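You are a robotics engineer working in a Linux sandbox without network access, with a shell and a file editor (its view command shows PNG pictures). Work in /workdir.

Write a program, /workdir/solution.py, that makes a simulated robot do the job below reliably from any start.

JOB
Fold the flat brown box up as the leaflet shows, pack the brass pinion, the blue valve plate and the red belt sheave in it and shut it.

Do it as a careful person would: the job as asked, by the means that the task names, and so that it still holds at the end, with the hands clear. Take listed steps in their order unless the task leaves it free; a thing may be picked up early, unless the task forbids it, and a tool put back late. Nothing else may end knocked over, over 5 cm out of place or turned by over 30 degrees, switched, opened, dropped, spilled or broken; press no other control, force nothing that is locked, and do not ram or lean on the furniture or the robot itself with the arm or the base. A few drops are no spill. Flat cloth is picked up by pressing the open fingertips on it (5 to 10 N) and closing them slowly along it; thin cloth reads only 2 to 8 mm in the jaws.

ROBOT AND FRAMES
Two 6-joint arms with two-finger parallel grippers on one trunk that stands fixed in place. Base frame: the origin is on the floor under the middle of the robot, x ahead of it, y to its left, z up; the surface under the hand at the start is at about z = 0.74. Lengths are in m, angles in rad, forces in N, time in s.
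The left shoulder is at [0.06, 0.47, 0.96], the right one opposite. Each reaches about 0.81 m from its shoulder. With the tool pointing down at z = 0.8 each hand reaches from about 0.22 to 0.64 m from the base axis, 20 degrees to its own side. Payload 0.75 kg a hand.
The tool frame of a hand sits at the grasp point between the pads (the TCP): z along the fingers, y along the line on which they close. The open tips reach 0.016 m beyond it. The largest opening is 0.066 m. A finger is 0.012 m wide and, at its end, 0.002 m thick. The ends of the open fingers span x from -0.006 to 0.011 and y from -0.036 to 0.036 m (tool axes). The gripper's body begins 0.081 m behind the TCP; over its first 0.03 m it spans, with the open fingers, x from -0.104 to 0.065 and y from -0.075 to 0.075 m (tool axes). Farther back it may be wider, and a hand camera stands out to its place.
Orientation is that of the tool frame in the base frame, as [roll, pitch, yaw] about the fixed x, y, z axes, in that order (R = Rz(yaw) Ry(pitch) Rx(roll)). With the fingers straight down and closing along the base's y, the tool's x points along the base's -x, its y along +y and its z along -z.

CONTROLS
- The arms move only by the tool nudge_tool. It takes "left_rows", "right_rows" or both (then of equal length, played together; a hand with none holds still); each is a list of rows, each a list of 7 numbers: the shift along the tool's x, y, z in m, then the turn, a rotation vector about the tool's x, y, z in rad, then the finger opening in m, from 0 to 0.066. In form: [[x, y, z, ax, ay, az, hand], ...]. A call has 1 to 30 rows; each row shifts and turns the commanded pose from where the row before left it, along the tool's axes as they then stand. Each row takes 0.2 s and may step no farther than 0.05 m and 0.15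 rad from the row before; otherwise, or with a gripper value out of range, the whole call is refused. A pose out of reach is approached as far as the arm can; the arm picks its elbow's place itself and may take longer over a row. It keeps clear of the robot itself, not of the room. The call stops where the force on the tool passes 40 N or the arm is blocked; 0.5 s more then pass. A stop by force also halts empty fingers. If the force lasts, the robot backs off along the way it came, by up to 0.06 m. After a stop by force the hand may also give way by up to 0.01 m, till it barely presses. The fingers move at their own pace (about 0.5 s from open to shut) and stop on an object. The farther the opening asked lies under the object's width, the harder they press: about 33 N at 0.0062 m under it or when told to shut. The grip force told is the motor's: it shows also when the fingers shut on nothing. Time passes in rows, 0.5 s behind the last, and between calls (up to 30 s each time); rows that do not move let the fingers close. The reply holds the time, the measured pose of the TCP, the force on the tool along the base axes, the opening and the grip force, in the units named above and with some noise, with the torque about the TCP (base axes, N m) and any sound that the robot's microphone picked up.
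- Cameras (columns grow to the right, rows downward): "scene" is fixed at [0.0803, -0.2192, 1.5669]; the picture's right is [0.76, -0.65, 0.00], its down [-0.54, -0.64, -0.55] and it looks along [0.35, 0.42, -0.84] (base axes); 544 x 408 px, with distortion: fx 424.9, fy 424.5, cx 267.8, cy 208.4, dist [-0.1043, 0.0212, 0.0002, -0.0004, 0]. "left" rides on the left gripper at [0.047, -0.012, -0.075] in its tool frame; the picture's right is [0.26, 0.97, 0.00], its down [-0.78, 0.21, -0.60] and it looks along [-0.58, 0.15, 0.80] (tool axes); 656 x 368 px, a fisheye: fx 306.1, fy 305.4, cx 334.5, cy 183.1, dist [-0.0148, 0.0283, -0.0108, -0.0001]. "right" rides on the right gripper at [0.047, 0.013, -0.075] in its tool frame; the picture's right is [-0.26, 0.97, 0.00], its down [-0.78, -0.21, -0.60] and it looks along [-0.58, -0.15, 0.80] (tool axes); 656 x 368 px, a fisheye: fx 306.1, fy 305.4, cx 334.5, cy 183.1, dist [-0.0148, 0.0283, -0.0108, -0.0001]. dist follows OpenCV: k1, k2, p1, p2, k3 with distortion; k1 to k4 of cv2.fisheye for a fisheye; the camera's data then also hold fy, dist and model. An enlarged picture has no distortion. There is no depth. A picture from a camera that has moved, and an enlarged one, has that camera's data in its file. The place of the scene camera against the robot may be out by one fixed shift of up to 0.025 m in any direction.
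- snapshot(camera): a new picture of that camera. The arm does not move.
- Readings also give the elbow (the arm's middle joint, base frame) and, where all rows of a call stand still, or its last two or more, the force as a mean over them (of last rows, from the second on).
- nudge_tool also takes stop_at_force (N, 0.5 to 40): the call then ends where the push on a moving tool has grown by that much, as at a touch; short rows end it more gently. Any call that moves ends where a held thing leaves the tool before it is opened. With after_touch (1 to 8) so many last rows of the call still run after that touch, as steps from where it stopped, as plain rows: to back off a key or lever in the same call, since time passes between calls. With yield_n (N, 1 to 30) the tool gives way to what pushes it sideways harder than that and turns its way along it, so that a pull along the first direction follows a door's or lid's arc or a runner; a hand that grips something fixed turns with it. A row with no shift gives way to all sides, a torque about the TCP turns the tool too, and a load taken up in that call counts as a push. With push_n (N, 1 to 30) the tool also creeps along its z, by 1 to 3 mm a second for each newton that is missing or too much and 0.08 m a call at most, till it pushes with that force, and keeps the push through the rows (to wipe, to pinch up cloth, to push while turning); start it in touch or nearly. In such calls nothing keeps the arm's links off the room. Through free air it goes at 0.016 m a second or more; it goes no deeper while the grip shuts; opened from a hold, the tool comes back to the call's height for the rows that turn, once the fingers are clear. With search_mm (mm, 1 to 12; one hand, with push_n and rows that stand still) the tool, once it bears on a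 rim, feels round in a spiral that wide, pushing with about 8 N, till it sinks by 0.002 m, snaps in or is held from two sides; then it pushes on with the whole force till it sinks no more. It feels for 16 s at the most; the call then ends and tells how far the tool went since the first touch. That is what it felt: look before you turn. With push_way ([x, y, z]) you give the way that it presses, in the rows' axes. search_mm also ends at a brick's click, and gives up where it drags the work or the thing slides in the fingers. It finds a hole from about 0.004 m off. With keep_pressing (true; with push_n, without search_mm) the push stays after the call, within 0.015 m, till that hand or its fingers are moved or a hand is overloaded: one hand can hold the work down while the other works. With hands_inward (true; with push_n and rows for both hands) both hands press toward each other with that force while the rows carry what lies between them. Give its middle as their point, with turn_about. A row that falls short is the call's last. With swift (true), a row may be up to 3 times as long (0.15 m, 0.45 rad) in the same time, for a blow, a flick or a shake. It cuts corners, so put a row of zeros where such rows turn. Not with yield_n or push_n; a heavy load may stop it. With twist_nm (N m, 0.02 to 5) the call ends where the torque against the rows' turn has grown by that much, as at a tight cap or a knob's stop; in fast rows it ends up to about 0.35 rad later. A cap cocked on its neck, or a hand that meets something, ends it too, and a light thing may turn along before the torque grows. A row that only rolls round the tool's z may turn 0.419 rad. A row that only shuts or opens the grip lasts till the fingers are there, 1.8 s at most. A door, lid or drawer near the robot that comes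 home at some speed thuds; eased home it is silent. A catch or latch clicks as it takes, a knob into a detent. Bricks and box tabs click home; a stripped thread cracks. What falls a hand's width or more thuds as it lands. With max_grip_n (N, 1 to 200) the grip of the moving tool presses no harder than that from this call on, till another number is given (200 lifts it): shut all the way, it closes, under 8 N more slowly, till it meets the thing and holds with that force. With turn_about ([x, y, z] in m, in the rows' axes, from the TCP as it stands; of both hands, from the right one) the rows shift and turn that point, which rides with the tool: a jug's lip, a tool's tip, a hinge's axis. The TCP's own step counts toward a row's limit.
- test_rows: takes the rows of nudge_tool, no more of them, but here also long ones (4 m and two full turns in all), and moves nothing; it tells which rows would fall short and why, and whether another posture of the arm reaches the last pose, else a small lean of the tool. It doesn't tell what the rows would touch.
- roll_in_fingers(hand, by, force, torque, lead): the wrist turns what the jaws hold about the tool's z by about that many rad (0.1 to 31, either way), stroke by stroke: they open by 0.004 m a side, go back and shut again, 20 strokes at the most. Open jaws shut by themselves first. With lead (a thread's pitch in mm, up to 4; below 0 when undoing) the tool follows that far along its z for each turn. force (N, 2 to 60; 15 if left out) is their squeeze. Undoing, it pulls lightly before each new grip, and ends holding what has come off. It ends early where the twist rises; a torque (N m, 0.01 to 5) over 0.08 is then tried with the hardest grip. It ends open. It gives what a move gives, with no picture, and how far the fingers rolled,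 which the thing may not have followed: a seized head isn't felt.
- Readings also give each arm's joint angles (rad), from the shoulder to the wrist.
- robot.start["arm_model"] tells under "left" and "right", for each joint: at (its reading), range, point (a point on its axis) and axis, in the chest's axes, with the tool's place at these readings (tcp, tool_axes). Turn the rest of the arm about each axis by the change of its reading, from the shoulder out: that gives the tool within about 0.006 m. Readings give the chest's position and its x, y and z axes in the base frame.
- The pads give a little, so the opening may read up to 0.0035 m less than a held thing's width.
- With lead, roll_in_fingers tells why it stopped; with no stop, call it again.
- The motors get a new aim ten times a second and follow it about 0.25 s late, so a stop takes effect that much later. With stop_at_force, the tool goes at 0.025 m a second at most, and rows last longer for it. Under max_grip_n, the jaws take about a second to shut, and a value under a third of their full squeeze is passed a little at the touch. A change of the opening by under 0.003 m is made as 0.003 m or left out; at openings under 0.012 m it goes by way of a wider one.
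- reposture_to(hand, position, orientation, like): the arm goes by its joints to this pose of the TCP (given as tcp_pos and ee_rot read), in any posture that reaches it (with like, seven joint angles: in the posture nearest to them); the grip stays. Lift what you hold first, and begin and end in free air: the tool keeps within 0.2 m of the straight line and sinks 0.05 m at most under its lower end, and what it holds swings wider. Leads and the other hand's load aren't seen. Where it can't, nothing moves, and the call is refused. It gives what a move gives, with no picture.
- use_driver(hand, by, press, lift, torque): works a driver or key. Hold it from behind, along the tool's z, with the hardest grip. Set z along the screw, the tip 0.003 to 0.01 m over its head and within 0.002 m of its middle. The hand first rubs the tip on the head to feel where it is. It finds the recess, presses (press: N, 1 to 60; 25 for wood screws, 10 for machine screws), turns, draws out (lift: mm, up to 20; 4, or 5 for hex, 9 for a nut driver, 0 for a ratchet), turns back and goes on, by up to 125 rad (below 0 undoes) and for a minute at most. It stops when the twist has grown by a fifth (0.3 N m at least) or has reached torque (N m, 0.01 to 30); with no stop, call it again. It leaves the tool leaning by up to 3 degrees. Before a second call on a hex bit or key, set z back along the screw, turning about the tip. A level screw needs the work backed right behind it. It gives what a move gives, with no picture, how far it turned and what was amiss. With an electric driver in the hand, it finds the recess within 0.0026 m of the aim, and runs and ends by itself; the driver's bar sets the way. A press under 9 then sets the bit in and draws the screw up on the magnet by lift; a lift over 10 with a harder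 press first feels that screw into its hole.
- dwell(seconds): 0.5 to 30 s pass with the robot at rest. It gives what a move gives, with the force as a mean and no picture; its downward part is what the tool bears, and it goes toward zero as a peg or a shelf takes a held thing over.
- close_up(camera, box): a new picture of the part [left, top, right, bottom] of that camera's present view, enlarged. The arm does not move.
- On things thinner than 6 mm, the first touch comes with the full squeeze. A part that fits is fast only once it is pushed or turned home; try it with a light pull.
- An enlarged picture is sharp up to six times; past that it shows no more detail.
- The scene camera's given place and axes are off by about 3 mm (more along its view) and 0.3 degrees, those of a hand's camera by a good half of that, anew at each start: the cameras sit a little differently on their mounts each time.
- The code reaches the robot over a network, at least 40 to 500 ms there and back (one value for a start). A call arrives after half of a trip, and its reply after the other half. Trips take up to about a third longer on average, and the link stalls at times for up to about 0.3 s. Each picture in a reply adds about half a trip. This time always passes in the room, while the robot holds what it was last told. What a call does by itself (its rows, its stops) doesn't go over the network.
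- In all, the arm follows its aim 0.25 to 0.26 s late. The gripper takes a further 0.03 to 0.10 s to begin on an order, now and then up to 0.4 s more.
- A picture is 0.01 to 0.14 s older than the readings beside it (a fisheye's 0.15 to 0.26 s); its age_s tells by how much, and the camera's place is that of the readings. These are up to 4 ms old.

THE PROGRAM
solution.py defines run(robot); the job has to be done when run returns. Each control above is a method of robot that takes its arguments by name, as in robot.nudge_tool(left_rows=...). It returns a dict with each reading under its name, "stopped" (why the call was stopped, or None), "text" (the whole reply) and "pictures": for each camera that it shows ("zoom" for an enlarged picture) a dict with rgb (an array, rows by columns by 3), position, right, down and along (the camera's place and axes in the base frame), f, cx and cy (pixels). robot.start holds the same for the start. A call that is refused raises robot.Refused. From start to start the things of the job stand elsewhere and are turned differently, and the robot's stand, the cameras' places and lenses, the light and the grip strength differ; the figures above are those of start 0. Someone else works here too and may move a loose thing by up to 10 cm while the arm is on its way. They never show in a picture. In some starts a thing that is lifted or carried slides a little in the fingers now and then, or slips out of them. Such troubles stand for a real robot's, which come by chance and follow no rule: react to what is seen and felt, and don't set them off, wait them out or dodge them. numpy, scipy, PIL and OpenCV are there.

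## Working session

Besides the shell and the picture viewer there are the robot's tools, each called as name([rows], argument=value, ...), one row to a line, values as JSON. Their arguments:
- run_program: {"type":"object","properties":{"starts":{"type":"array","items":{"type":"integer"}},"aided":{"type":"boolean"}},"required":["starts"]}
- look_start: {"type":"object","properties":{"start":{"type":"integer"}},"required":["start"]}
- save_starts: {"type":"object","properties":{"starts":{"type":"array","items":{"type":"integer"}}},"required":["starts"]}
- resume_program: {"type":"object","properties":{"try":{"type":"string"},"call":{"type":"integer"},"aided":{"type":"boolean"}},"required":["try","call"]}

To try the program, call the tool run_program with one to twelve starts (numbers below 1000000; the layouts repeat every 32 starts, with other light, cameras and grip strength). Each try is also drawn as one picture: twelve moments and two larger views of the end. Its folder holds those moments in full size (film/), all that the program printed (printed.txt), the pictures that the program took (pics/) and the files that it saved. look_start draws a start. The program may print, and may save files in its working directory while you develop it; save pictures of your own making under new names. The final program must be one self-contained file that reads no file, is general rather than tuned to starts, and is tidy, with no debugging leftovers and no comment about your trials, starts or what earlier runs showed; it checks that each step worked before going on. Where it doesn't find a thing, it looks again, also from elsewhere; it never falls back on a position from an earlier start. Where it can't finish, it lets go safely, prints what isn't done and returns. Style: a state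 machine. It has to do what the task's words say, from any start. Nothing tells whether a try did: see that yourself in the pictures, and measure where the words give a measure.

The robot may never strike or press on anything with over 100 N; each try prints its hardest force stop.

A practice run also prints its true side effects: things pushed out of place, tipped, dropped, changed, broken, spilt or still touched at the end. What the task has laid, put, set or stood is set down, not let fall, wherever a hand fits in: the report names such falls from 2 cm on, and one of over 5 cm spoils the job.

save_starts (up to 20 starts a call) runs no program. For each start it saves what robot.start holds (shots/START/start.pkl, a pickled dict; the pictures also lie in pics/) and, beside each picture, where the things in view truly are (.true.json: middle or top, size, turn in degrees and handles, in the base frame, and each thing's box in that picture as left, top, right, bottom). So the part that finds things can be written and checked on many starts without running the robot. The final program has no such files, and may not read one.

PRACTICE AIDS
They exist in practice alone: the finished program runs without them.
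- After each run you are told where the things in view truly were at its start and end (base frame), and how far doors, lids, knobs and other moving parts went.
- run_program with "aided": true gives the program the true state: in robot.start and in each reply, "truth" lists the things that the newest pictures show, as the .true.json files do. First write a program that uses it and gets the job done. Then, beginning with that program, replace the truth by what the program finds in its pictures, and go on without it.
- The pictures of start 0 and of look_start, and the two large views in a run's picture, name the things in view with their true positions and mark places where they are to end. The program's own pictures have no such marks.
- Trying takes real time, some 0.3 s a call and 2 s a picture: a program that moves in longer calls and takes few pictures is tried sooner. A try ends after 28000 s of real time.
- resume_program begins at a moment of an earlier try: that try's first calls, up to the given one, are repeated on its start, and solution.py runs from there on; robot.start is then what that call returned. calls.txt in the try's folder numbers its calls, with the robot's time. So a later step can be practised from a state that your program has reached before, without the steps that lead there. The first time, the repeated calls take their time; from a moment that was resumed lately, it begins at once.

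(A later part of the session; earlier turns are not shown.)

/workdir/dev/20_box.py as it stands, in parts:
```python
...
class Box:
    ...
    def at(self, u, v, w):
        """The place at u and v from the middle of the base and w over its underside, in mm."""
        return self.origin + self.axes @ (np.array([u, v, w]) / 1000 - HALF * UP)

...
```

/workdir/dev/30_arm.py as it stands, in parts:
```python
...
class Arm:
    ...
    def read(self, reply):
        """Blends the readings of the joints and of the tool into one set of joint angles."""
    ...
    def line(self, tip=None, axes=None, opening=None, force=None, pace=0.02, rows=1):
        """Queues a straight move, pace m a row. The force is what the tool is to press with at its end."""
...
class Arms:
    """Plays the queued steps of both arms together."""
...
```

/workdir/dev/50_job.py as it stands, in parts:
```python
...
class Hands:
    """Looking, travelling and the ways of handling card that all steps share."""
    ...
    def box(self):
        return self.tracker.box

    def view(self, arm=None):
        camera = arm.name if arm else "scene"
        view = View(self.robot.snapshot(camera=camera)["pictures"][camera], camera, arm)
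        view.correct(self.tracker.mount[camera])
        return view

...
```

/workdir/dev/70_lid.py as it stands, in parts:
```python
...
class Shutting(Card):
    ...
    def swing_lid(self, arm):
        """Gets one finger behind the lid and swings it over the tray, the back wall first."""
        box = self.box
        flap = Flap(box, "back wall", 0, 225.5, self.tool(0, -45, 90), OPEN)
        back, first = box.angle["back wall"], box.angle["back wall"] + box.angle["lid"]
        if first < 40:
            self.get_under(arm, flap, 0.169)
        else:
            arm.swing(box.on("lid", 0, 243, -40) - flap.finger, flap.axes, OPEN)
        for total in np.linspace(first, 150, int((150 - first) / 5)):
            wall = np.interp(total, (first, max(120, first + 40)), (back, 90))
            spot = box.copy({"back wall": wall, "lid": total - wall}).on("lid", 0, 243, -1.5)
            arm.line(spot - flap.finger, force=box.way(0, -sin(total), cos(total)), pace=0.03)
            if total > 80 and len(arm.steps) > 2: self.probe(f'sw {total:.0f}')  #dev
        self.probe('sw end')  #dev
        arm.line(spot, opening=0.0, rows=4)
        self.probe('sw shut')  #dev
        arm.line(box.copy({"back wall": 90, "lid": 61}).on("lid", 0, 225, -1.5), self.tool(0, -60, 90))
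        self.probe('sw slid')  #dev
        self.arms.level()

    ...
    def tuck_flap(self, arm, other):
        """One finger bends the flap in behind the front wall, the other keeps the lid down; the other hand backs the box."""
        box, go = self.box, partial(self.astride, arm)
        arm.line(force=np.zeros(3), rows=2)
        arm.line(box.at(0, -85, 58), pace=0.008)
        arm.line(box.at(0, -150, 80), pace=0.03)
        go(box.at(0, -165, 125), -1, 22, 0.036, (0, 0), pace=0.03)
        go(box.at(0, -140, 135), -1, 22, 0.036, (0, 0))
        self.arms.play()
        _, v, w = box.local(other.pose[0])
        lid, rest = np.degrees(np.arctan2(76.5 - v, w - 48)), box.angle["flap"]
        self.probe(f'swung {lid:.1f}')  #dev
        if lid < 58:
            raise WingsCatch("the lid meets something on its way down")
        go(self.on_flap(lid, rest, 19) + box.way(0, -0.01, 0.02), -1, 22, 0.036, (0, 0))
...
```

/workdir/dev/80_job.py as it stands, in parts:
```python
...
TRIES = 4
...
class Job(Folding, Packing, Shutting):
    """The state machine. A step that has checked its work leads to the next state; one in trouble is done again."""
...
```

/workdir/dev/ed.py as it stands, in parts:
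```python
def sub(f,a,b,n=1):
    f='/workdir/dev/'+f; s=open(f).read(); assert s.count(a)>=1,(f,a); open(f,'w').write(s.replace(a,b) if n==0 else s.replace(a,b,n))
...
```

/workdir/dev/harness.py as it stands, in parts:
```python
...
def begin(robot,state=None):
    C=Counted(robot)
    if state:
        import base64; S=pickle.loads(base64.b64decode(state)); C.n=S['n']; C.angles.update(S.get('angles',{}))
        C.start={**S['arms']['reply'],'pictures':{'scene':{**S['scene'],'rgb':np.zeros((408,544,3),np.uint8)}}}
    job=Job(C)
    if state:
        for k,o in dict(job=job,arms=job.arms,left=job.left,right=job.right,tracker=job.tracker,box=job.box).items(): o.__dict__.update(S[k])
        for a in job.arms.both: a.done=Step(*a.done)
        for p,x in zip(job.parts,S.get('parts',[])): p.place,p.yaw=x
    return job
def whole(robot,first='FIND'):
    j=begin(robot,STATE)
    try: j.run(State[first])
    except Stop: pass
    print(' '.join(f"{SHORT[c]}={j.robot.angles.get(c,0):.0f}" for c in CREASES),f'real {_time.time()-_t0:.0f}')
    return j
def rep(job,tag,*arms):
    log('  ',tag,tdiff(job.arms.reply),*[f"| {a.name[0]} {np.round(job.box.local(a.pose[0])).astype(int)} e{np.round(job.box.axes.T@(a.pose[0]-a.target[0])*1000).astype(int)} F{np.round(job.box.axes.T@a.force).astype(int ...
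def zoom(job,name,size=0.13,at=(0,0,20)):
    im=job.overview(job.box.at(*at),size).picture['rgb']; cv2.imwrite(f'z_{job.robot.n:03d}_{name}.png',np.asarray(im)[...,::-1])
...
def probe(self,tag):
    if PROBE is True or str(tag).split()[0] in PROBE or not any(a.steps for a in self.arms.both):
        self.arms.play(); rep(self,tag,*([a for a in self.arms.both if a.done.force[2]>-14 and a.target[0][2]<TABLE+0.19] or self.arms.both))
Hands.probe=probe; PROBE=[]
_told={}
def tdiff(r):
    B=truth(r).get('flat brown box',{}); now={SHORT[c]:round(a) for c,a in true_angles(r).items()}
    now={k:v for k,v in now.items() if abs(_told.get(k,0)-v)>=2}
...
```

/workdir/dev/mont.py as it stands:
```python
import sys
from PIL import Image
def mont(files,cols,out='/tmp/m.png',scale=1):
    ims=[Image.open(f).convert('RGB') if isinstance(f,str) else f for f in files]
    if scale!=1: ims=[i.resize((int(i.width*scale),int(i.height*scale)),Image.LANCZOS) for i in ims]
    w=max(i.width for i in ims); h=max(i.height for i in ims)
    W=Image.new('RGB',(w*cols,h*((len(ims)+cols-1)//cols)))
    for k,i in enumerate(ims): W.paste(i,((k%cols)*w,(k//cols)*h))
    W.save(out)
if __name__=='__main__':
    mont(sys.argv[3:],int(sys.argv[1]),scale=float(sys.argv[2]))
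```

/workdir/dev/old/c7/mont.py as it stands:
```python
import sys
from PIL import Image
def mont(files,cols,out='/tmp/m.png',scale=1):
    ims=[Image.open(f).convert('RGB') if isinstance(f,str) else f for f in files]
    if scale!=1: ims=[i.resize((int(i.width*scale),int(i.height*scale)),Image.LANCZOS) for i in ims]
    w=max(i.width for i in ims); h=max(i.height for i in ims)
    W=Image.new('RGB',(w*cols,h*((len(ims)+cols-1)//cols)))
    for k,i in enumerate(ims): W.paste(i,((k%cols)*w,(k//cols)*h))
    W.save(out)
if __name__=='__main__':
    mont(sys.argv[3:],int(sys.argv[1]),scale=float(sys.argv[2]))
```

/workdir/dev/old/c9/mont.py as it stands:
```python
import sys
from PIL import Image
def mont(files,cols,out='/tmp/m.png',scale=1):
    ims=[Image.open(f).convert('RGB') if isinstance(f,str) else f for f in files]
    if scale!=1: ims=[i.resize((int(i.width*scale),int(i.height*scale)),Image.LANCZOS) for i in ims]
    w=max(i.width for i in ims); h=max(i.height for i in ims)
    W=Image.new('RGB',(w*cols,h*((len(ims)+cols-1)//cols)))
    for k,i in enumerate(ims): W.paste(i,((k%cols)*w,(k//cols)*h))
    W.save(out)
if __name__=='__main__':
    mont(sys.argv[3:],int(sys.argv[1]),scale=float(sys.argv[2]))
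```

```bash
cd /workdir; ls runs/085_start4/pics | tail -60 | tr '\n' ' '; ls runs/085_start4/film; cat dev/mk; cat dev/out
```

```text
277_zoom.json 277_zoom.png 278_left.json 278_left.png 279_right.json 279_right.png 284_zoom.json 284_zoom.png 285_left.json 285_left.png 286_right.json 286_right.png 288_zoom.json 288_zoom.png 289_left.json 289_left.png 290_right.json 290_right.png 293_zoom.json 293_zoom.png 294_left.json 294_left.png 295_right.json 295_right.png 298_zoom.json 298_zoom.png 299_left.json 299_left.png 300_right.json 300_right.png 309_zoom.json 309_zoom.png 310_left.json 310_left.png 311_right.json 311_right.png 313_zoom.json 313_zoom.png 314_left.json 314_left.png 315_right.json 315_right.png 317_zoom.json 317_zoom.png 318_left.json 318_left.png 319_right.json 319_right.png 322_zoom.json 322_zoom.png 323_left.json 323_left.png 324_right.json 324_right.png 326_zoom.json 326_zoom.png 327_left.json 327_left.png 328_right.json 328_right.png 00_0s.png
01_29s.png
02_53s.png
03_95s.png
04_131s.png
05_176s.png
06_233s.png
07_298s.png
08_346s.png
09_399s.png
10_509s.png
11_622s.png
#!/bin/bash
# dev/mk [state.pkl] < experiment
cd /workdir; (cat dev/[1-8]*.py dev/dbg.py dev/harness.py; if [ -n "$1" ]; then echo "STATE='$(base64 -w0 $1)'"; else echo STATE=None; fi; cat -) > solution.py; python3 -m py_compile solution.py
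#!/bin/bash
# dev/out [run] [from-pattern] [cols]
d=$(ls -d /workdir/runs/${1}* | tail -1); sed -n "/${2:-.}/,\$p" $d/log.txt | cut -c1-${3:-200}
```

```bash
cd /workdir; cat dev/ed.py; cat dev/final; python3 - <<'E'
exec(open('dev/ed.py').read())
sub('70_lid.py',"""        arm.line(box.at(0, -85, 58), pace=0.008)
        arm.line(box.at(0, -150, 80), pace=0.03)
""","""        self.probe('sw unload')  #dev
        arm.line(box.at(0, -85, 58), pace=0.008)
        self.probe('sw off')  #dev
        arm.line(box.at(0, -150, 80), pace=0.03)
        self.probe('sw away')  #dev
""")
sub('harness.py',"""or self.arms.both))
Hands.probe=probe; PROBE=[]""","""or self.arms.both))
        if str(tag).split()[0] in ZOOM and not str(tag).split()[-1].isdigit():
            zoom(self,str(tag).replace(' ','_'),0.16,(0,0,60))
            for a in self.arms.both: cv2.imwrite(f'z_{self.robot.n:03d}_{a.name}.png',np.asarray(self.view(a).picture['rgb'])[...,::-1])
Hands.probe=probe; PROBE=[]; ZOOM=[]""")
E
dev/mk runs/085_start4/state_252_SHUT.pkl <<'E'
PROBE=True; TRIES=1; ZOOM=['sw','swung']
def run(robot): whole(robot,'SHUT')
E
```

```text
def sub(f,a,b,n=1):
    f='/workdir/dev/'+f; s=open(f).read(); assert s.count(a)>=1,(f,a); open(f,'w').write(s.replace(a,b) if n==0 else s.replace(a,b,n))
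def block(f,start,end,new):
    f='/workdir/dev/'+f; s=open(f).read(); i=s.index(start); j=s.index(end,i) if end else len(s); open(f,'w').write(s[:i]+new+s[j:])
#!/bin/bash
cd /workdir; (cat dev/[1-8]*.py | grep -v '#dev$' | sed 's/self.fits = \[tracker.update(view, calibrating) for view in views\]/for view in views:\n                tracker.update(view, calibrating)/'; printf '\n\ndef run(robot):\n    Job(robot).run()\n') > solution.py; python3 -m py_compile solution.py; wc -l solution.py; python3 -m pyflakes solution.py 2>&1 | head
```

resume_program(try="085_start4", call=252, aided=true)

```text
start 4: the program ran to its end; ended at 595 s after 58 calls; force stops 0; side effects: none; picture: runs/086_start4/film.png
truly, at the start (base frame, m): flat brown box middle [0.392, 0.004, 0.741], turned -28.0 degrees; brass pinion middle [0.326, -0.302, 0.749], turned 19.0 degrees; flat brown box inside top [0.393, 0.006, 0.743], turned -28.0 degrees; blue valve plate middle [0.509, -0.22, 0.749], turned -106.0 degrees; red belt sheave middle [0.584, -0.29, 0.749], turned -176.0 degrees; flat brown box left side middle [0.292, 0.059, 0.741], turned to 0.0 degrees (shut 90.0, open 0.0); flat brown box front wall middle [0.345, -0.083, 0.741], turned to -0.0 degrees (shut 90.0, open 0.0); flat brown box wall top middle [0.333, -0.106, 0.741], turned to -0.0 degrees (shut 90.0, open 0.0); flat brown box left front ear middle [0.244, -0.031, 0.741], turned to -0.0 degrees (shut 90.0, open 0.0); flat brown box back wall middle [0.44, 0.091, 0.741], turned to -0.0 degrees (shut 90.0, open 0.0); flat brown box inner wall middle [0.321, -0.128, 0.741], turned to 0.0 degrees (shut 90.0, open 0.0); flat brown box left back ear middle [0.339, 0.145, 0.741], turned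 to 0.0 degrees (shut 90.0, open 0.0); flat brown box right side middle [0.493, -0.05, 0.741], turned to 0.0 degrees (shut 90.0, open 0.0); flat brown box right front ear middle [0.444, -0.14, 0.741], turned to -0.0 degrees (shut 90.0, open 0.0); flat brown box right back ear middle [0.54, 0.037, 0.741], turned to 0.0 degrees (shut 90.0, open 0.0); flat brown box lid middle [0.485, 0.174, 0.741], turned to 0.0 degrees (shut 90.0, open 0.0)
truly, at the end (base frame, m): flat brown box middle [0.388, -0.011, 0.741], turned 0.0 degrees; flat brown box wall top middle [0.388, -0.085, 0.787], turned to 84.4 degrees (shut 90.0, open 0.0); flat brown box front wall middle [0.388, -0.088, 0.764], turned to 89.4 degrees (shut 90.0, open 0.0); flat brown box inner wall middle [0.388, -0.081, 0.765], turned to 94.6 degrees (shut 90.0, open 0.0); flat brown box lid flap middle [0.388, -0.076, 0.768], turned to 86.6 degrees (shut 90.0, open 0.0); flat brown box lid middle [0.388, -0.004, 0.786], turned to 93.0 degrees (shut 90.0, open 0.0); flat brown box left lid wing middle [0.303, -0.006, 0.769], turned to 94.9 degrees (shut 90.0, open 0.0); flat brown box left side middle [0.297, -0.011, 0.764], turned to 89.1 degrees (shut 90.0, open 0.0); flat brown box right side middle [0.479, -0.012, 0.764], turned to 91.6 degrees (shut 90.0, open 0.0); flat brown box back wall middle [0.389, 0.066, 0.764], turned to 87.2 degrees (shut 90.0, open 0.0); flat brown box left back ear middle [0.322, 0.063, 0.764], turned to 89.3 degrees (shut 90.0, open 0.0)
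truly, parts that move: flat brown box left side turns from 90 (shut) to 0 (open) degrees: 0 at the start, 0 to 149.1 on the way, 89.1 at the end; flat brown box front wall turns from 90 (shut) to 0 (open) degrees: -0 at the start, -0 to 90.5 on the way, 89.4 at the end; flat brown box wall top turns from 90 (shut) to 0 (open) degrees: -0 at the start, -0.1 to 85.6 on the way, 84.4 at the end; flat brown box left front ear turns from 90 (shut) to 0 (open) degrees: -0 at the start, -38.9 to 161.8 on the way, 89.6 at the end; flat brown box back wall turns from 90 (shut) to 0 (open) degrees: -0 at the start, -0.1 to 90.6 on the way, 87.2 at the end; flat brown box inner wall turns from 90 (shut) to 0 (open) degrees: 0 at the start, 0 to 108.8 on the way, 94.6 at the end; flat brown box left back ear turns from 90 (shut) to 0 (open) degrees: 0 at the start, -38.9 to 158.3 on the way, 89.3 at the end; flat brown box right side turns from 90 (shut) to 0 (open) degrees: 0 at the start, 0 to 157.3 on the way, 91.6 at the end
The box is folded, packed and shut.
fS=92 nS=89 fFE=90 nFE=90 fBE=90 nBE=89 FW=89 WT=84 IW=95 BW=87 L=93 fW=94 nW=95 FL=87 real 1500
```

```bash
cd /workdir; dev/out 086_start4 . 200; ls runs/086_start4/z_*
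```

```text
## call 252 SHUT real 1215
look 256 [431, 499, 64] m0.02 t=521 d[ 5 -5]-0 @[0.422, -0.1]1 BW=3/3 L=4/4
   wall fS=92 nS=89 nFE=90 fBE=90 nBE=88 FW=90 WT=84 IW=97 BW=3 L=4 FL=55 @=[0.422, -0.099]1 | r [0 -72 29] e[0 1 -1] F[0 2 4] g9.1
look 261 [436, 416, 111] m0.03 t=534 d[ 6 -5]-0 @[0.388, -0.01]0
look 265 [476, 416, 151] m0.03 t=541 d[ 6 -5]-1 @[0.388, -0.01]0 WT=84/81
   sw 81 IW=95 L=18 fW=94 nW=95 @=[0.388, -0.01]0 | l [1 97 181] e[1 1 -3] F[-6 5 0] g65.7
   sw 97 BW=76 L=20 | l [0 54 184] e[0 1 -5] F[-5 7 0] g65.7
   sw 113 BW=90 | l [1 12 177] e[1 1 -5] F[-6 6 0] g65.7
   sw 129 L=38 | l [3 -18 159] e[3 4 -7] F[-7 8 0] g65.7
   sw 145 L=56 | l [3 -42 134] e[3 3 -7] F[-6 9 1] g65.7
   sw end L=62 | l [3 -48 124] e[3 3 -8] F[-6 9 1] g65.7
   sw shut  | l [-1 -28 103] e[-1 0 -5] F[8 -8 -1] g0.0
   sw slid  | l [-1 -14 93] e[-1 -1 -5] F[1 -1 4] g0.0
   sw unload  | l [-1 -14 93] e[-1 -1 -5] F[1 -2 4] g0.0 | r [0 -66 50] e[-1 5 3] F[-1 -1 -4] g0.0
   sw off  | l [-1 -14 93] e[-1 -1 -5] F[0 -2 4] g0.0 | r [-2 -80 60] e[-2 5 2] F[6 4 -6] g0.0
   sw away  | l [-1 -14 93] e[-1 -1 -5] F[1 -1 4] g0.0 | r [ 1 -145  83] e[1 5 3] F[5 3 -5] g0.0
   swung 63.6  | l [-1 -14 93] e[-1 -1 -5] F[1 -1 4] g0.0 | r [ 2 -126 142] e[2 -2 0] F[-7 -6 1] g36.1
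   taken BW=88 L=67 FL=59 | l [-1 -13 91] e[-1 0 -7] F[1 -2 2] g0.0 | r [1 -51 105] e[1 1 2] F[0 -1 4] g36.1
   stop nBE=90 FL=62 | l [1 80 29] e[1 1 -3] F[-6 8 3] g0.0 | r [0 -51 104] e[0 1 1] F[0 -2 3] g36.1
   bent FL=105 | l [1 79 29] e[1 0 -3] F[-2 7 -2] g0.0 | r [0 -40 95] e[0 2 1] F[-6 -12  3] g36.9
   in L=79 FL=107 | l [1 79 30] e[1 0 -2] F[-1 8 -1] g0.0 | r [0 -45 67] e[0 2 1] F[0 -4 6] g36.9
   free BW=86 L=84 FL=91 | l [1 81 28] e[1 2 -4] F[1 -1 2] g0.0 | r [0 -48 66] e[0 4 2] F[-7 -7 2] g46.0
   down L=93 FL=87 | l [1 81 28] e[1 2 -4] F[0 0 2] g0.0
look 310 [211, 585, 413] m0.00 t=594 d[ 7 -4]-1 @[0.388, -0.011]0 BW=87/88 L=93/90 FL=87/85(4)
   shut [    0.  -467. -2055. -3647. -5357. -7075.]
!! The box is folded, packed and shut.
!! fS=92 nS=89 fFE=90 nFE=90 fBE=90 nBE=89 FW=89 WT=84 IW=95 BW=87 L=93 fW=94 nW=95 FL=87 real 1500
runs/086_start4/z_273_left.png
runs/086_start4/z_273_sw_end.png
runs/086_start4/z_274_right.png
runs/086_start4/z_277_left.png
runs/086_start4/z_277_sw_shut.png
runs/086_start4/z_278_right.png
runs/086_start4/z_281_left.png
runs/086_start4/z_281_sw_slid.png
runs/086_start4/z_282_right.png
runs/086_start4/z_285_left.png
runs/086_start4/z_285_sw_unload.png
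runs/086_start4/z_286_right.png
runs/086_start4/z_289_left.png
runs/086_start4/z_289_sw_off.png
runs/086_start4/z_290_right.png
runs/086_start4/z_293_left.png
runs/086_start4/z_293_sw_away.png
runs/086_start4/z_294_right.png
runs/086_start4/z_297_left.png
runs/086_start4/z_297_swung_63.6.png
runs/086_start4/z_298_right.png
```

```bash
cd /workdir; python3 dev/mont.py 3 0.6 runs/086_start4/z_273_sw_end.png runs/086_start4/z_273_left.png runs/086_start4/z_274_right.png runs/086_start4/z_277_sw_shut.png runs/086_start4/z_277_left.png runs/086_start4/z_278_right.png runs/086_start4/z_281_sw_slid.png runs/086_start4/z_281_left.png runs/086_start4/z_282_right.png runs/086_start4/z_289_sw_off.png runs/086_start4/z_289_left.png runs/086_start4/z_290_right.png; cat runs/085_start4/printed.txt | head
```

```text
Trying to shut the lid: the lid did not stay down
Trying to shut the lid: the right arm does not reach [0.394 0.146 0.82 ]
Trying to shut the lid: the right arm does not reach [0.394 0.146 0.82 ]
Trying to shut the lid: the right arm does not reach [0.394 0.146 0.82 ]
Not done: shut the lid
fS=92 nS=89 fFE=90 nFE=90 fBE=89 nBE=88 FW=89 WT=85 IW=94 BW=51 L=52 fW=93 nW=94 FL=39 real 1677
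```

View /tmp/m.png

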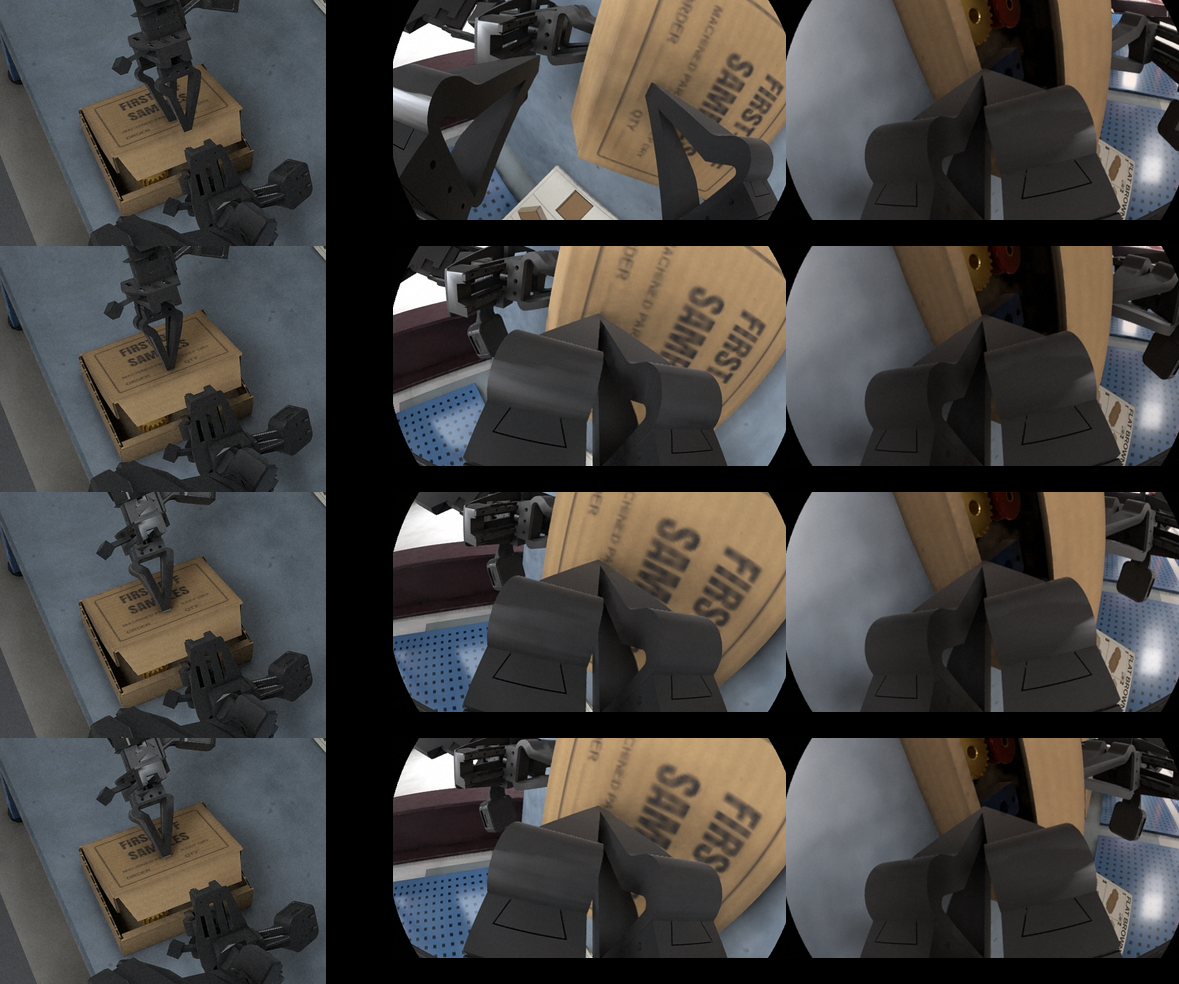

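```bash
cd /workdir; python3 - <<'E'
exec(open('dev/ed.py').read())
sub('70_lid.py',"self.probe('sw end')","self.probe('swend')")
sub('70_lid.py',"self.probe('sw shut')","self.probe('swshut')")
sub('70_lid.py',"self.probe('sw slid')","self.probe('swslid')")
sub('70_lid.py',"self.probe('sw unload')","self.probe('unload')")
sub('70_lid.py',"self.probe('sw off')","self.probe('off')")
sub('70_lid.py',"self.probe('sw away')","self.probe('away')")
E
dev/mk runs/085_start4/state_252_SHUT.pkl <<'E'
PROBE=['swslid']; TRIES=1; ZOOM=['swslid','swung']
def run(robot): whole(robot,'SHUT')
E
```

```text
(no output)
```

resume_program(try="085_start4", call=252, aided=true)

```text
start 4: the program ran to its end; ended at 580 s after 29 calls; force stops 0; side effects: none; picture: runs/087_start4/film.png
truly, at the start (base frame, m): flat brown box middle [0.392, 0.004, 0.741], turned -28.0 degrees; brass pinion middle [0.326, -0.302, 0.749], turned 19.0 degrees; flat brown box inside top [0.393, 0.006, 0.743], turned -28.0 degrees; blue valve plate middle [0.509, -0.22, 0.749], turned -106.0 degrees; red belt sheave middle [0.584, -0.29, 0.749], turned -176.0 degrees; flat brown box left side middle [0.292, 0.059, 0.741], turned to 0.0 degrees (shut 90.0, open 0.0); flat brown box front wall middle [0.345, -0.083, 0.741], turned to -0.0 degrees (shut 90.0, open 0.0); flat brown box wall top middle [0.333, -0.106, 0.741], turned to -0.0 degrees (shut 90.0, open 0.0); flat brown box left front ear middle [0.244, -0.031, 0.741], turned to -0.0 degrees (shut 90.0, open 0.0); flat brown box back wall middle [0.44, 0.091, 0.741], turned to -0.0 degrees (shut 90.0, open 0.0); flat brown box inner wall middle [0.321, -0.128, 0.741], turned to 0.0 degrees (shut 90.0, open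 0.0); flat brown box left back ear middle [0.339, 0.145, 0.741], turned to 0.0 degrees (shut 90.0, open 0.0); flat brown box right side middle [0.493, -0.05, 0.741], turned to 0.0 degrees (shut 90.0, open 0.0); flat brown box right front ear middle [0.444, -0.14, 0.741], turned to -0.0 degrees (shut 90.0, open 0.0); flat brown box right back ear middle [0.54, 0.037, 0.741], turned to 0.0 degrees (shut 90.0, open 0.0); flat brown box lid middle [0.485, 0.174, 0.741], turned to 0.0 degrees (shut 90.0, open 0.0)
truly, at the end (base frame, m): flat brown box middle [0.386, -0.011, 0.741], turned 0.0 degrees; flat brown box wall top middle [0.385, -0.085, 0.787], turned to 86.1 degrees (shut 90.0, open 0.0); flat brown box front wall middle [0.385, -0.088, 0.764], turned to 89.4 degrees (shut 90.0, open 0.0); flat brown box lid flap middle [0.385, -0.076, 0.768], turned to 86.7 degrees (shut 90.0, open 0.0); flat brown box inner wall middle [0.385, -0.081, 0.765], turned to 93.0 degrees (shut 90.0, open 0.0); flat brown box lid middle [0.386, -0.004, 0.786], turned to 92.8 degrees (shut 90.0, open 0.0); flat brown box left lid wing middle [0.3, -0.006, 0.769], turned to 94.6 degrees (shut 90.0, open 0.0); flat brown box left side middle [0.294, -0.011, 0.764], turned to 89.1 degrees (shut 90.0, open 0.0); flat brown box right side middle [0.477, -0.012, 0.764], turned to 91.6 degrees (shut 90.0, open 0.0); flat brown box back wall middle [0.386, 0.067, 0.764], turned to 87.2 degrees (shut 90.0, open 0.0); flat brown box left back ear middle [0.32, 0.063, 0.764], turned to 89.4 degrees (shut 90.0, open 0.0)
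truly, parts that move: flat brown box left side turns from 90 (shut) to 0 (open) degrees: 0 at the start, 0 to 89.1 on the way, 89.1 at the end; flat brown box front wall turns from 90 (shut) to 0 (open) degrees: -0 at the start, -0 to 89.8 on the way, 89.4 at the end; flat brown box wall top turns from 90 (shut) to 0 (open) degrees: -0 at the start, -0 to 86.1 on the way, 86.1 at the end; flat brown box left front ear turns from 90 (shut) to 0 (open) degrees: -0 at the start, -0 to 89.6 on the way, 89.6 at the end; flat brown box back wall turns from 90 (shut) to 0 (open) degrees: -0 at the start, -0 to 88.3 on the way, 87.2 at the end; flat brown box inner wall turns from 90 (shut) to 0 (open) degrees: 0 at the start, 0 to 96.7 on the way, 93 at the end; flat brown box left back ear turns from 90 (shut) to 0 (open) degrees: 0 at the start, 0 to 89.4 on the way, 89.4 at the end; flat brown box right side turns from 90 (shut) to 0 (open) degrees: 0 at the start, 0 to 91.6 on the way, 91.6 at the end
The box is folded, packed and shut.
fS=92 nS=89 fFE=90 nFE=90 fBE=90 nBE=89 FW=89 WT=86 IW=93 BW=87 L=93 fW=93 nW=95 FL=87 real 192
```

```bash
cd /workdir; dev/out 087_start4 . 200; sed -n 262,285p runs/087_start4/calls.txt; tail -30 runs/087_start4/calls.txt
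```

```text
## call 252 SHUT real 1
look 256 [430, 531, 62] m0.03 t=520 d[ 5 -4]-0 @[0.422, -0.1]1 BW=3/3 L=4/4
   wall fS=92 nS=89 nFE=90 fBE=90 nBE=88 FW=90 WT=84 IW=97 BW=3 L=4 FL=55 @=[0.422, -0.099]1 | r [0 -72 28] e[0 1 -2] F[0 1 3] g9.1
look 261 [432, 398, 115] m0.05 t=534 d[ 6 -5]-0 @[0.386, -0.009]0
look 265 [475, 404, 153] m0.03 t=542 d[ 6 -5]-0 @[0.386, -0.009]0 WT=86/81 IW=94/92
   swslid WT=86 IW=93 BW=88 L=66 fW=94 nW=95 @=[0.386, -0.01]0 | l [-1 -15 93] e[-1 -1 -5] F[1 -1 5] g0.0
   swung 63.8  | l [-1 -15 93] e[-1 -1 -5] F[1 -1 4] g0.0 | r [-1 -124 141] e[-1 -1 -1] F[-5 -6 -1] g36.1
look 281 [213, 587, 417] m0.00 t=580 d[ 6 -4]-1 @[0.386, -0.011]0 BW=87/88 L=93/90 FL=87/85(4)
   shut [    0.  -415. -1970. -3584. -5292. -6959.]
!! The box is folded, packed and shut.
!! fS=92 nS=89 fFE=90 nFE=90 fBE=90 nBE=89 FW=89 WT=86 IW=93 BW=87 L=93 fW=93 nW=95 FL=87 real 192
262 541.6 s nudge_tool
263 541.7 s close_up
264 541.9 s snapshot
265 542.1 s snapshot
266 549.6 s nudge_tool
267 556.2 s nudge_tool
268 557.6 s nudge_tool
269 557.7 s close_up
270 557.9 s snapshot
271 558.1 s snapshot
272 561.8 s nudge_tool
273 561.9 s close_up
274 562.1 s snapshot
275 562.3 s snapshot
276 569.1 s nudge_tool
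277 575.7 s nudge_tool
278 579.9 s nudge_tool
279 580.0 s close_up
280 580.2 s snapshot
281 580.4 s snapshot
252 515.5 s snapshot
253 520.5 s nudge_tool
254 520.7 s close_up
255 520.8 s snapshot
256 521.0 s snapshot
257 529.5 s nudge_tool
258 534.1 s nudge_tool
259 534.2 s close_up
260 534.6 s snapshot
261 534.8 s snapshot
262 541.6 s nudge_tool
263 541.7 s close_up
264 541.9 s snapshot
265 542.1 s snapshot
266 549.6 s nudge_tool
267 556.2 s nudge_tool
268 557.6 s nudge_tool
269 557.7 s close_up
270 557.9 s snapshot
271 558.1 s snapshot
272 561.8 s nudge_tool
273 561.9 s close_up
274 562.1 s snapshot
275 562.3 s snapshot
276 569.1 s nudge_tool
277 575.7 s nudge_tool
278 579.9 s nudge_tool
279 580.0 s close_up
280 580.2 s snapshot
281 580.4 s snapshot
```

```bash
cd /workdir; cat >> dev/harness.py <<'E'
EVERY=False
_take=Arms.take
def take(self,reply):
    _take(self,reply)
    if EVERY: rep(JOB[0],f'call {self.robot.n}',*self.both)
Arms.take=take; JOB=[]
E
python3 - <<'E'
exec(open('dev/ed.py').read())
sub('harness.py',"    job=Job(C)\n","    job=Job(C); JOB[:]=[job]\n")
E
dev/mk runs/085_start4/state_252_SHUT.pkl <<'E'
PROBE=[]; TRIES=1; ZOOM=['swung']; EVERY=True
def run(robot): whole(robot,'SHUT')
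E
```

```text
(no output)
```

resume_program(try="085_start4", call=252, aided=true)

```text
start 4: the program ran to its end; ended at 579 s after 25 calls; force stops 0; side effects: none; picture: runs/088_start4/film.png
truly, at the start (base frame, m): flat brown box middle [0.392, 0.004, 0.741], turned -28.0 degrees; brass pinion middle [0.326, -0.302, 0.749], turned 19.0 degrees; flat brown box inside top [0.393, 0.006, 0.743], turned -28.0 degrees; blue valve plate middle [0.509, -0.22, 0.749], turned -106.0 degrees; red belt sheave middle [0.584, -0.29, 0.749], turned -176.0 degrees; flat brown box left side middle [0.292, 0.059, 0.741], turned to 0.0 degrees (shut 90.0, open 0.0); flat brown box front wall middle [0.345, -0.083, 0.741], turned to -0.0 degrees (shut 90.0, open 0.0); flat brown box wall top middle [0.333, -0.106, 0.741], turned to -0.0 degrees (shut 90.0, open 0.0); flat brown box left front ear middle [0.244, -0.031, 0.741], turned to -0.0 degrees (shut 90.0, open 0.0); flat brown box back wall middle [0.44, 0.091, 0.741], turned to -0.0 degrees (shut 90.0, open 0.0); flat brown box inner wall middle [0.321, -0.128, 0.741], turned to 0.0 degrees (shut 90.0, open 0.0); flat brown box left back ear middle [0.339, 0.145, 0.741], turned to 0.0 degrees (shut 90.0, open 0.0); flat brown box right side middle [0.493, -0.05, 0.741], turned to 0.0 degrees (shut 90.0, open 0.0); flat brown box right front ear middle [0.444, -0.14, 0.741], turned to -0.0 degrees (shut 90.0, open 0.0); flat brown box right back ear middle [0.54, 0.037, 0.741], turned to 0.0 degrees (shut 90.0, open 0.0); flat brown box lid middle [0.485, 0.174, 0.741], turned to 0.0 degrees (shut 90.0, open 0.0)
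truly, at the end (base frame, m): flat brown box middle [0.386, -0.012, 0.741], turned 0.0 degrees; flat brown box wall top middle [0.386, -0.085, 0.787], turned to 85.3 degrees (shut 90.0, open 0.0); flat brown box front wall middle [0.386, -0.089, 0.764], turned to 89.4 degrees (shut 90.0, open 0.0); flat brown box inner wall middle [0.386, -0.081, 0.765], turned to 93.8 degrees (shut 90.0, open 0.0); flat brown box lid flap middle [0.386, -0.077, 0.768], turned to 86.6 degrees (shut 90.0, open 0.0); flat brown box lid middle [0.386, -0.005, 0.786], turned to 92.9 degrees (shut 90.0, open 0.0); flat brown box left lid wing middle [0.301, -0.007, 0.769], turned to 94.7 degrees (shut 90.0, open 0.0); flat brown box left side middle [0.294, -0.011, 0.764], turned to 89.1 degrees (shut 90.0, open 0.0); flat brown box right side middle [0.477, -0.012, 0.764], turned to 91.6 degrees (shut 90.0, open 0.0); flat brown box back wall middle [0.387, 0.066, 0.764], turned to 87.2 degrees (shut 90.0, open 0.0); flat brown box left back ear middle [0.32, 0.062, 0.764], turned to 89.4 degrees (shut 90.0, open 0.0)
truly, parts that move: flat brown box left side turns from 90 (shut) to 0 (open) degrees: 0 at the start, 0 to 89.1 on the way, 89.1 at the end; flat brown box front wall turns from 90 (shut) to 0 (open) degrees: -0 at the start, -0 to 90.5 on the way, 89.4 at the end; flat brown box wall top turns from 90 (shut) to 0 (open) degrees: -0 at the start, -0 to 85.3 on the way, 85.3 at the end; flat brown box left front ear turns from 90 (shut) to 0 (open) degrees: -0 at the start, -0 to 89.6 on the way, 89.6 at the end; flat brown box back wall turns from 90 (shut) to 0 (open) degrees: -0 at the start, -0 to 88.6 on the way, 87.2 at the end; flat brown box inner wall turns from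 90 (shut) to 0 (open) degrees: 0 at the start, 0 to 96.5 on the way, 93.8 at the end; flat brown box left back ear turns from 90 (shut) to 0 (open) degrees: 0 at the start, 0 to 89.4 on the way, 89.4 at the end; flat brown box right side turns from 90 (shut) to 0 (open) degrees: 0 at the start, 0 to 91.6 on the way, 91.6 at the end
The box is folded, packed and shut.
fS=92 nS=89 fFE=90 nFE=90 fBE=90 nBE=89 FW=89 WT=85 IW=94 BW=87 L=93 fW=93 nW=95 FL=87 real 185
```

```bash
cd /workdir; dev/out 088_start4 . 200
```

```text
## call 252 SHUT real 1
   call 253 fS=92 nS=89 nFE=90 fBE=90 nBE=88 FW=89 WT=83 IW=96 BW=3 L=4 FL=55 @=[0.422, -0.101]1 | l [-41 446 203] e[-1 0 3] F[5 -4 0] g65.7 | r [0 -71 80] e[0 2 0] F[6 6 -3] g49.4
look 256 [428, 515, 63] m0.03 t=521 d[ 5 -4]0 @[0.422, -0.101]1 BW=3/3 L=4/4
   call 257  | l [-41 445 203] e[-1 0 3] F[6 -4 1] g65.7 | r [1 -72 29] e[1 1 -1] F[1 2 3] g9.1
   wall  | r [1 -72 29] e[1 1 -1] F[1 2 3] g9.1
   call 258 nW=95 @=[0.386, -0.01]0 | l [-11 350 203] e[-1 0 3] F[7 -4 1] g65.7 | r [0 -75 100] e[0 -2 0] F[0 0 -4] g49.4
look 261 [430, 399, 107] m0.05 t=534 d[ 6 -4]-0 @[0.386, -0.01]0
   call 262  | l [-14 355 203] e[0 1 3] F[4 -2 0] g65.7 | r [-1 -68 49] e[-1 3 2] F[1 1 17] g0.0
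look 265 [477, 408, 153] m0.03 t=542 d[ 6 -4]-0 @[0.386, -0.01]0 WT=84/81
   call 266 WT=85 IW=94 BW=12 L=6 fW=94 | l [2 215 59] e[2 228 -39] F[0 1 -5] g65.7 | r [-1 -68 49] e[-1 55 -92] F[-1 1 18] g0.0
   call 267 BW=85 L=66 | l [-1 -29 109] e[-1 -16 11] F[5 -6 0] g0.0 | r [-1 -68 49] e[-1 55 -93] F[-2 1 16] g0.0
   call 268 BW=88 | l [-2 -15 93] e[-2 -2 -5] F[1 -1 4] g0.0 | r [-1 -124 142] e[-1 -1 0] F[-6 -6 0] g36.1
   swung 63.6  | l [-2 -15 93] e[-2 -2 -5] F[1 -1 4] g0.0 | r [-1 -124 142] e[-1 -1 0] F[-6 -6 0] g36.1
   call 272 FL=100 | l [0 79 29] e[14 -275 -171] F[-3 7 -2] g0.0 | r [-2 -42 94] e[ 9 164 -106] F[-5 -11  3] g36.9
   call 273 L=93 FL=87 | l [-18 269 172] e[-4 -85 -29] F[7 -4 -1] g65.7 | r [-1 -51 51] e[ 9 155 -149] F[4 5 24] g46.4
   call 274  | l [-16 354 201] e[-2 0 1] F[6 -3 0] g65.7 | r [-9 -208 202] e[1 -2 2] F[6 7 0] g66.1
look 277 [214, 591, 436] m0.01 t=579 d[ 7 -4]-1 @[0.386, -0.012]0 BW=87/87 L=93/90 FL=87/85(4)
   shut [    0.  -454. -2036. -3673. -5387. -7079.]
!! The box is folded, packed and shut.
!! fS=92 nS=89 fFE=90 nFE=90 fBE=90 nBE=89 FW=89 WT=85 IW=94 BW=87 L=93 fW=93 nW=95 FL=87 real 185
```

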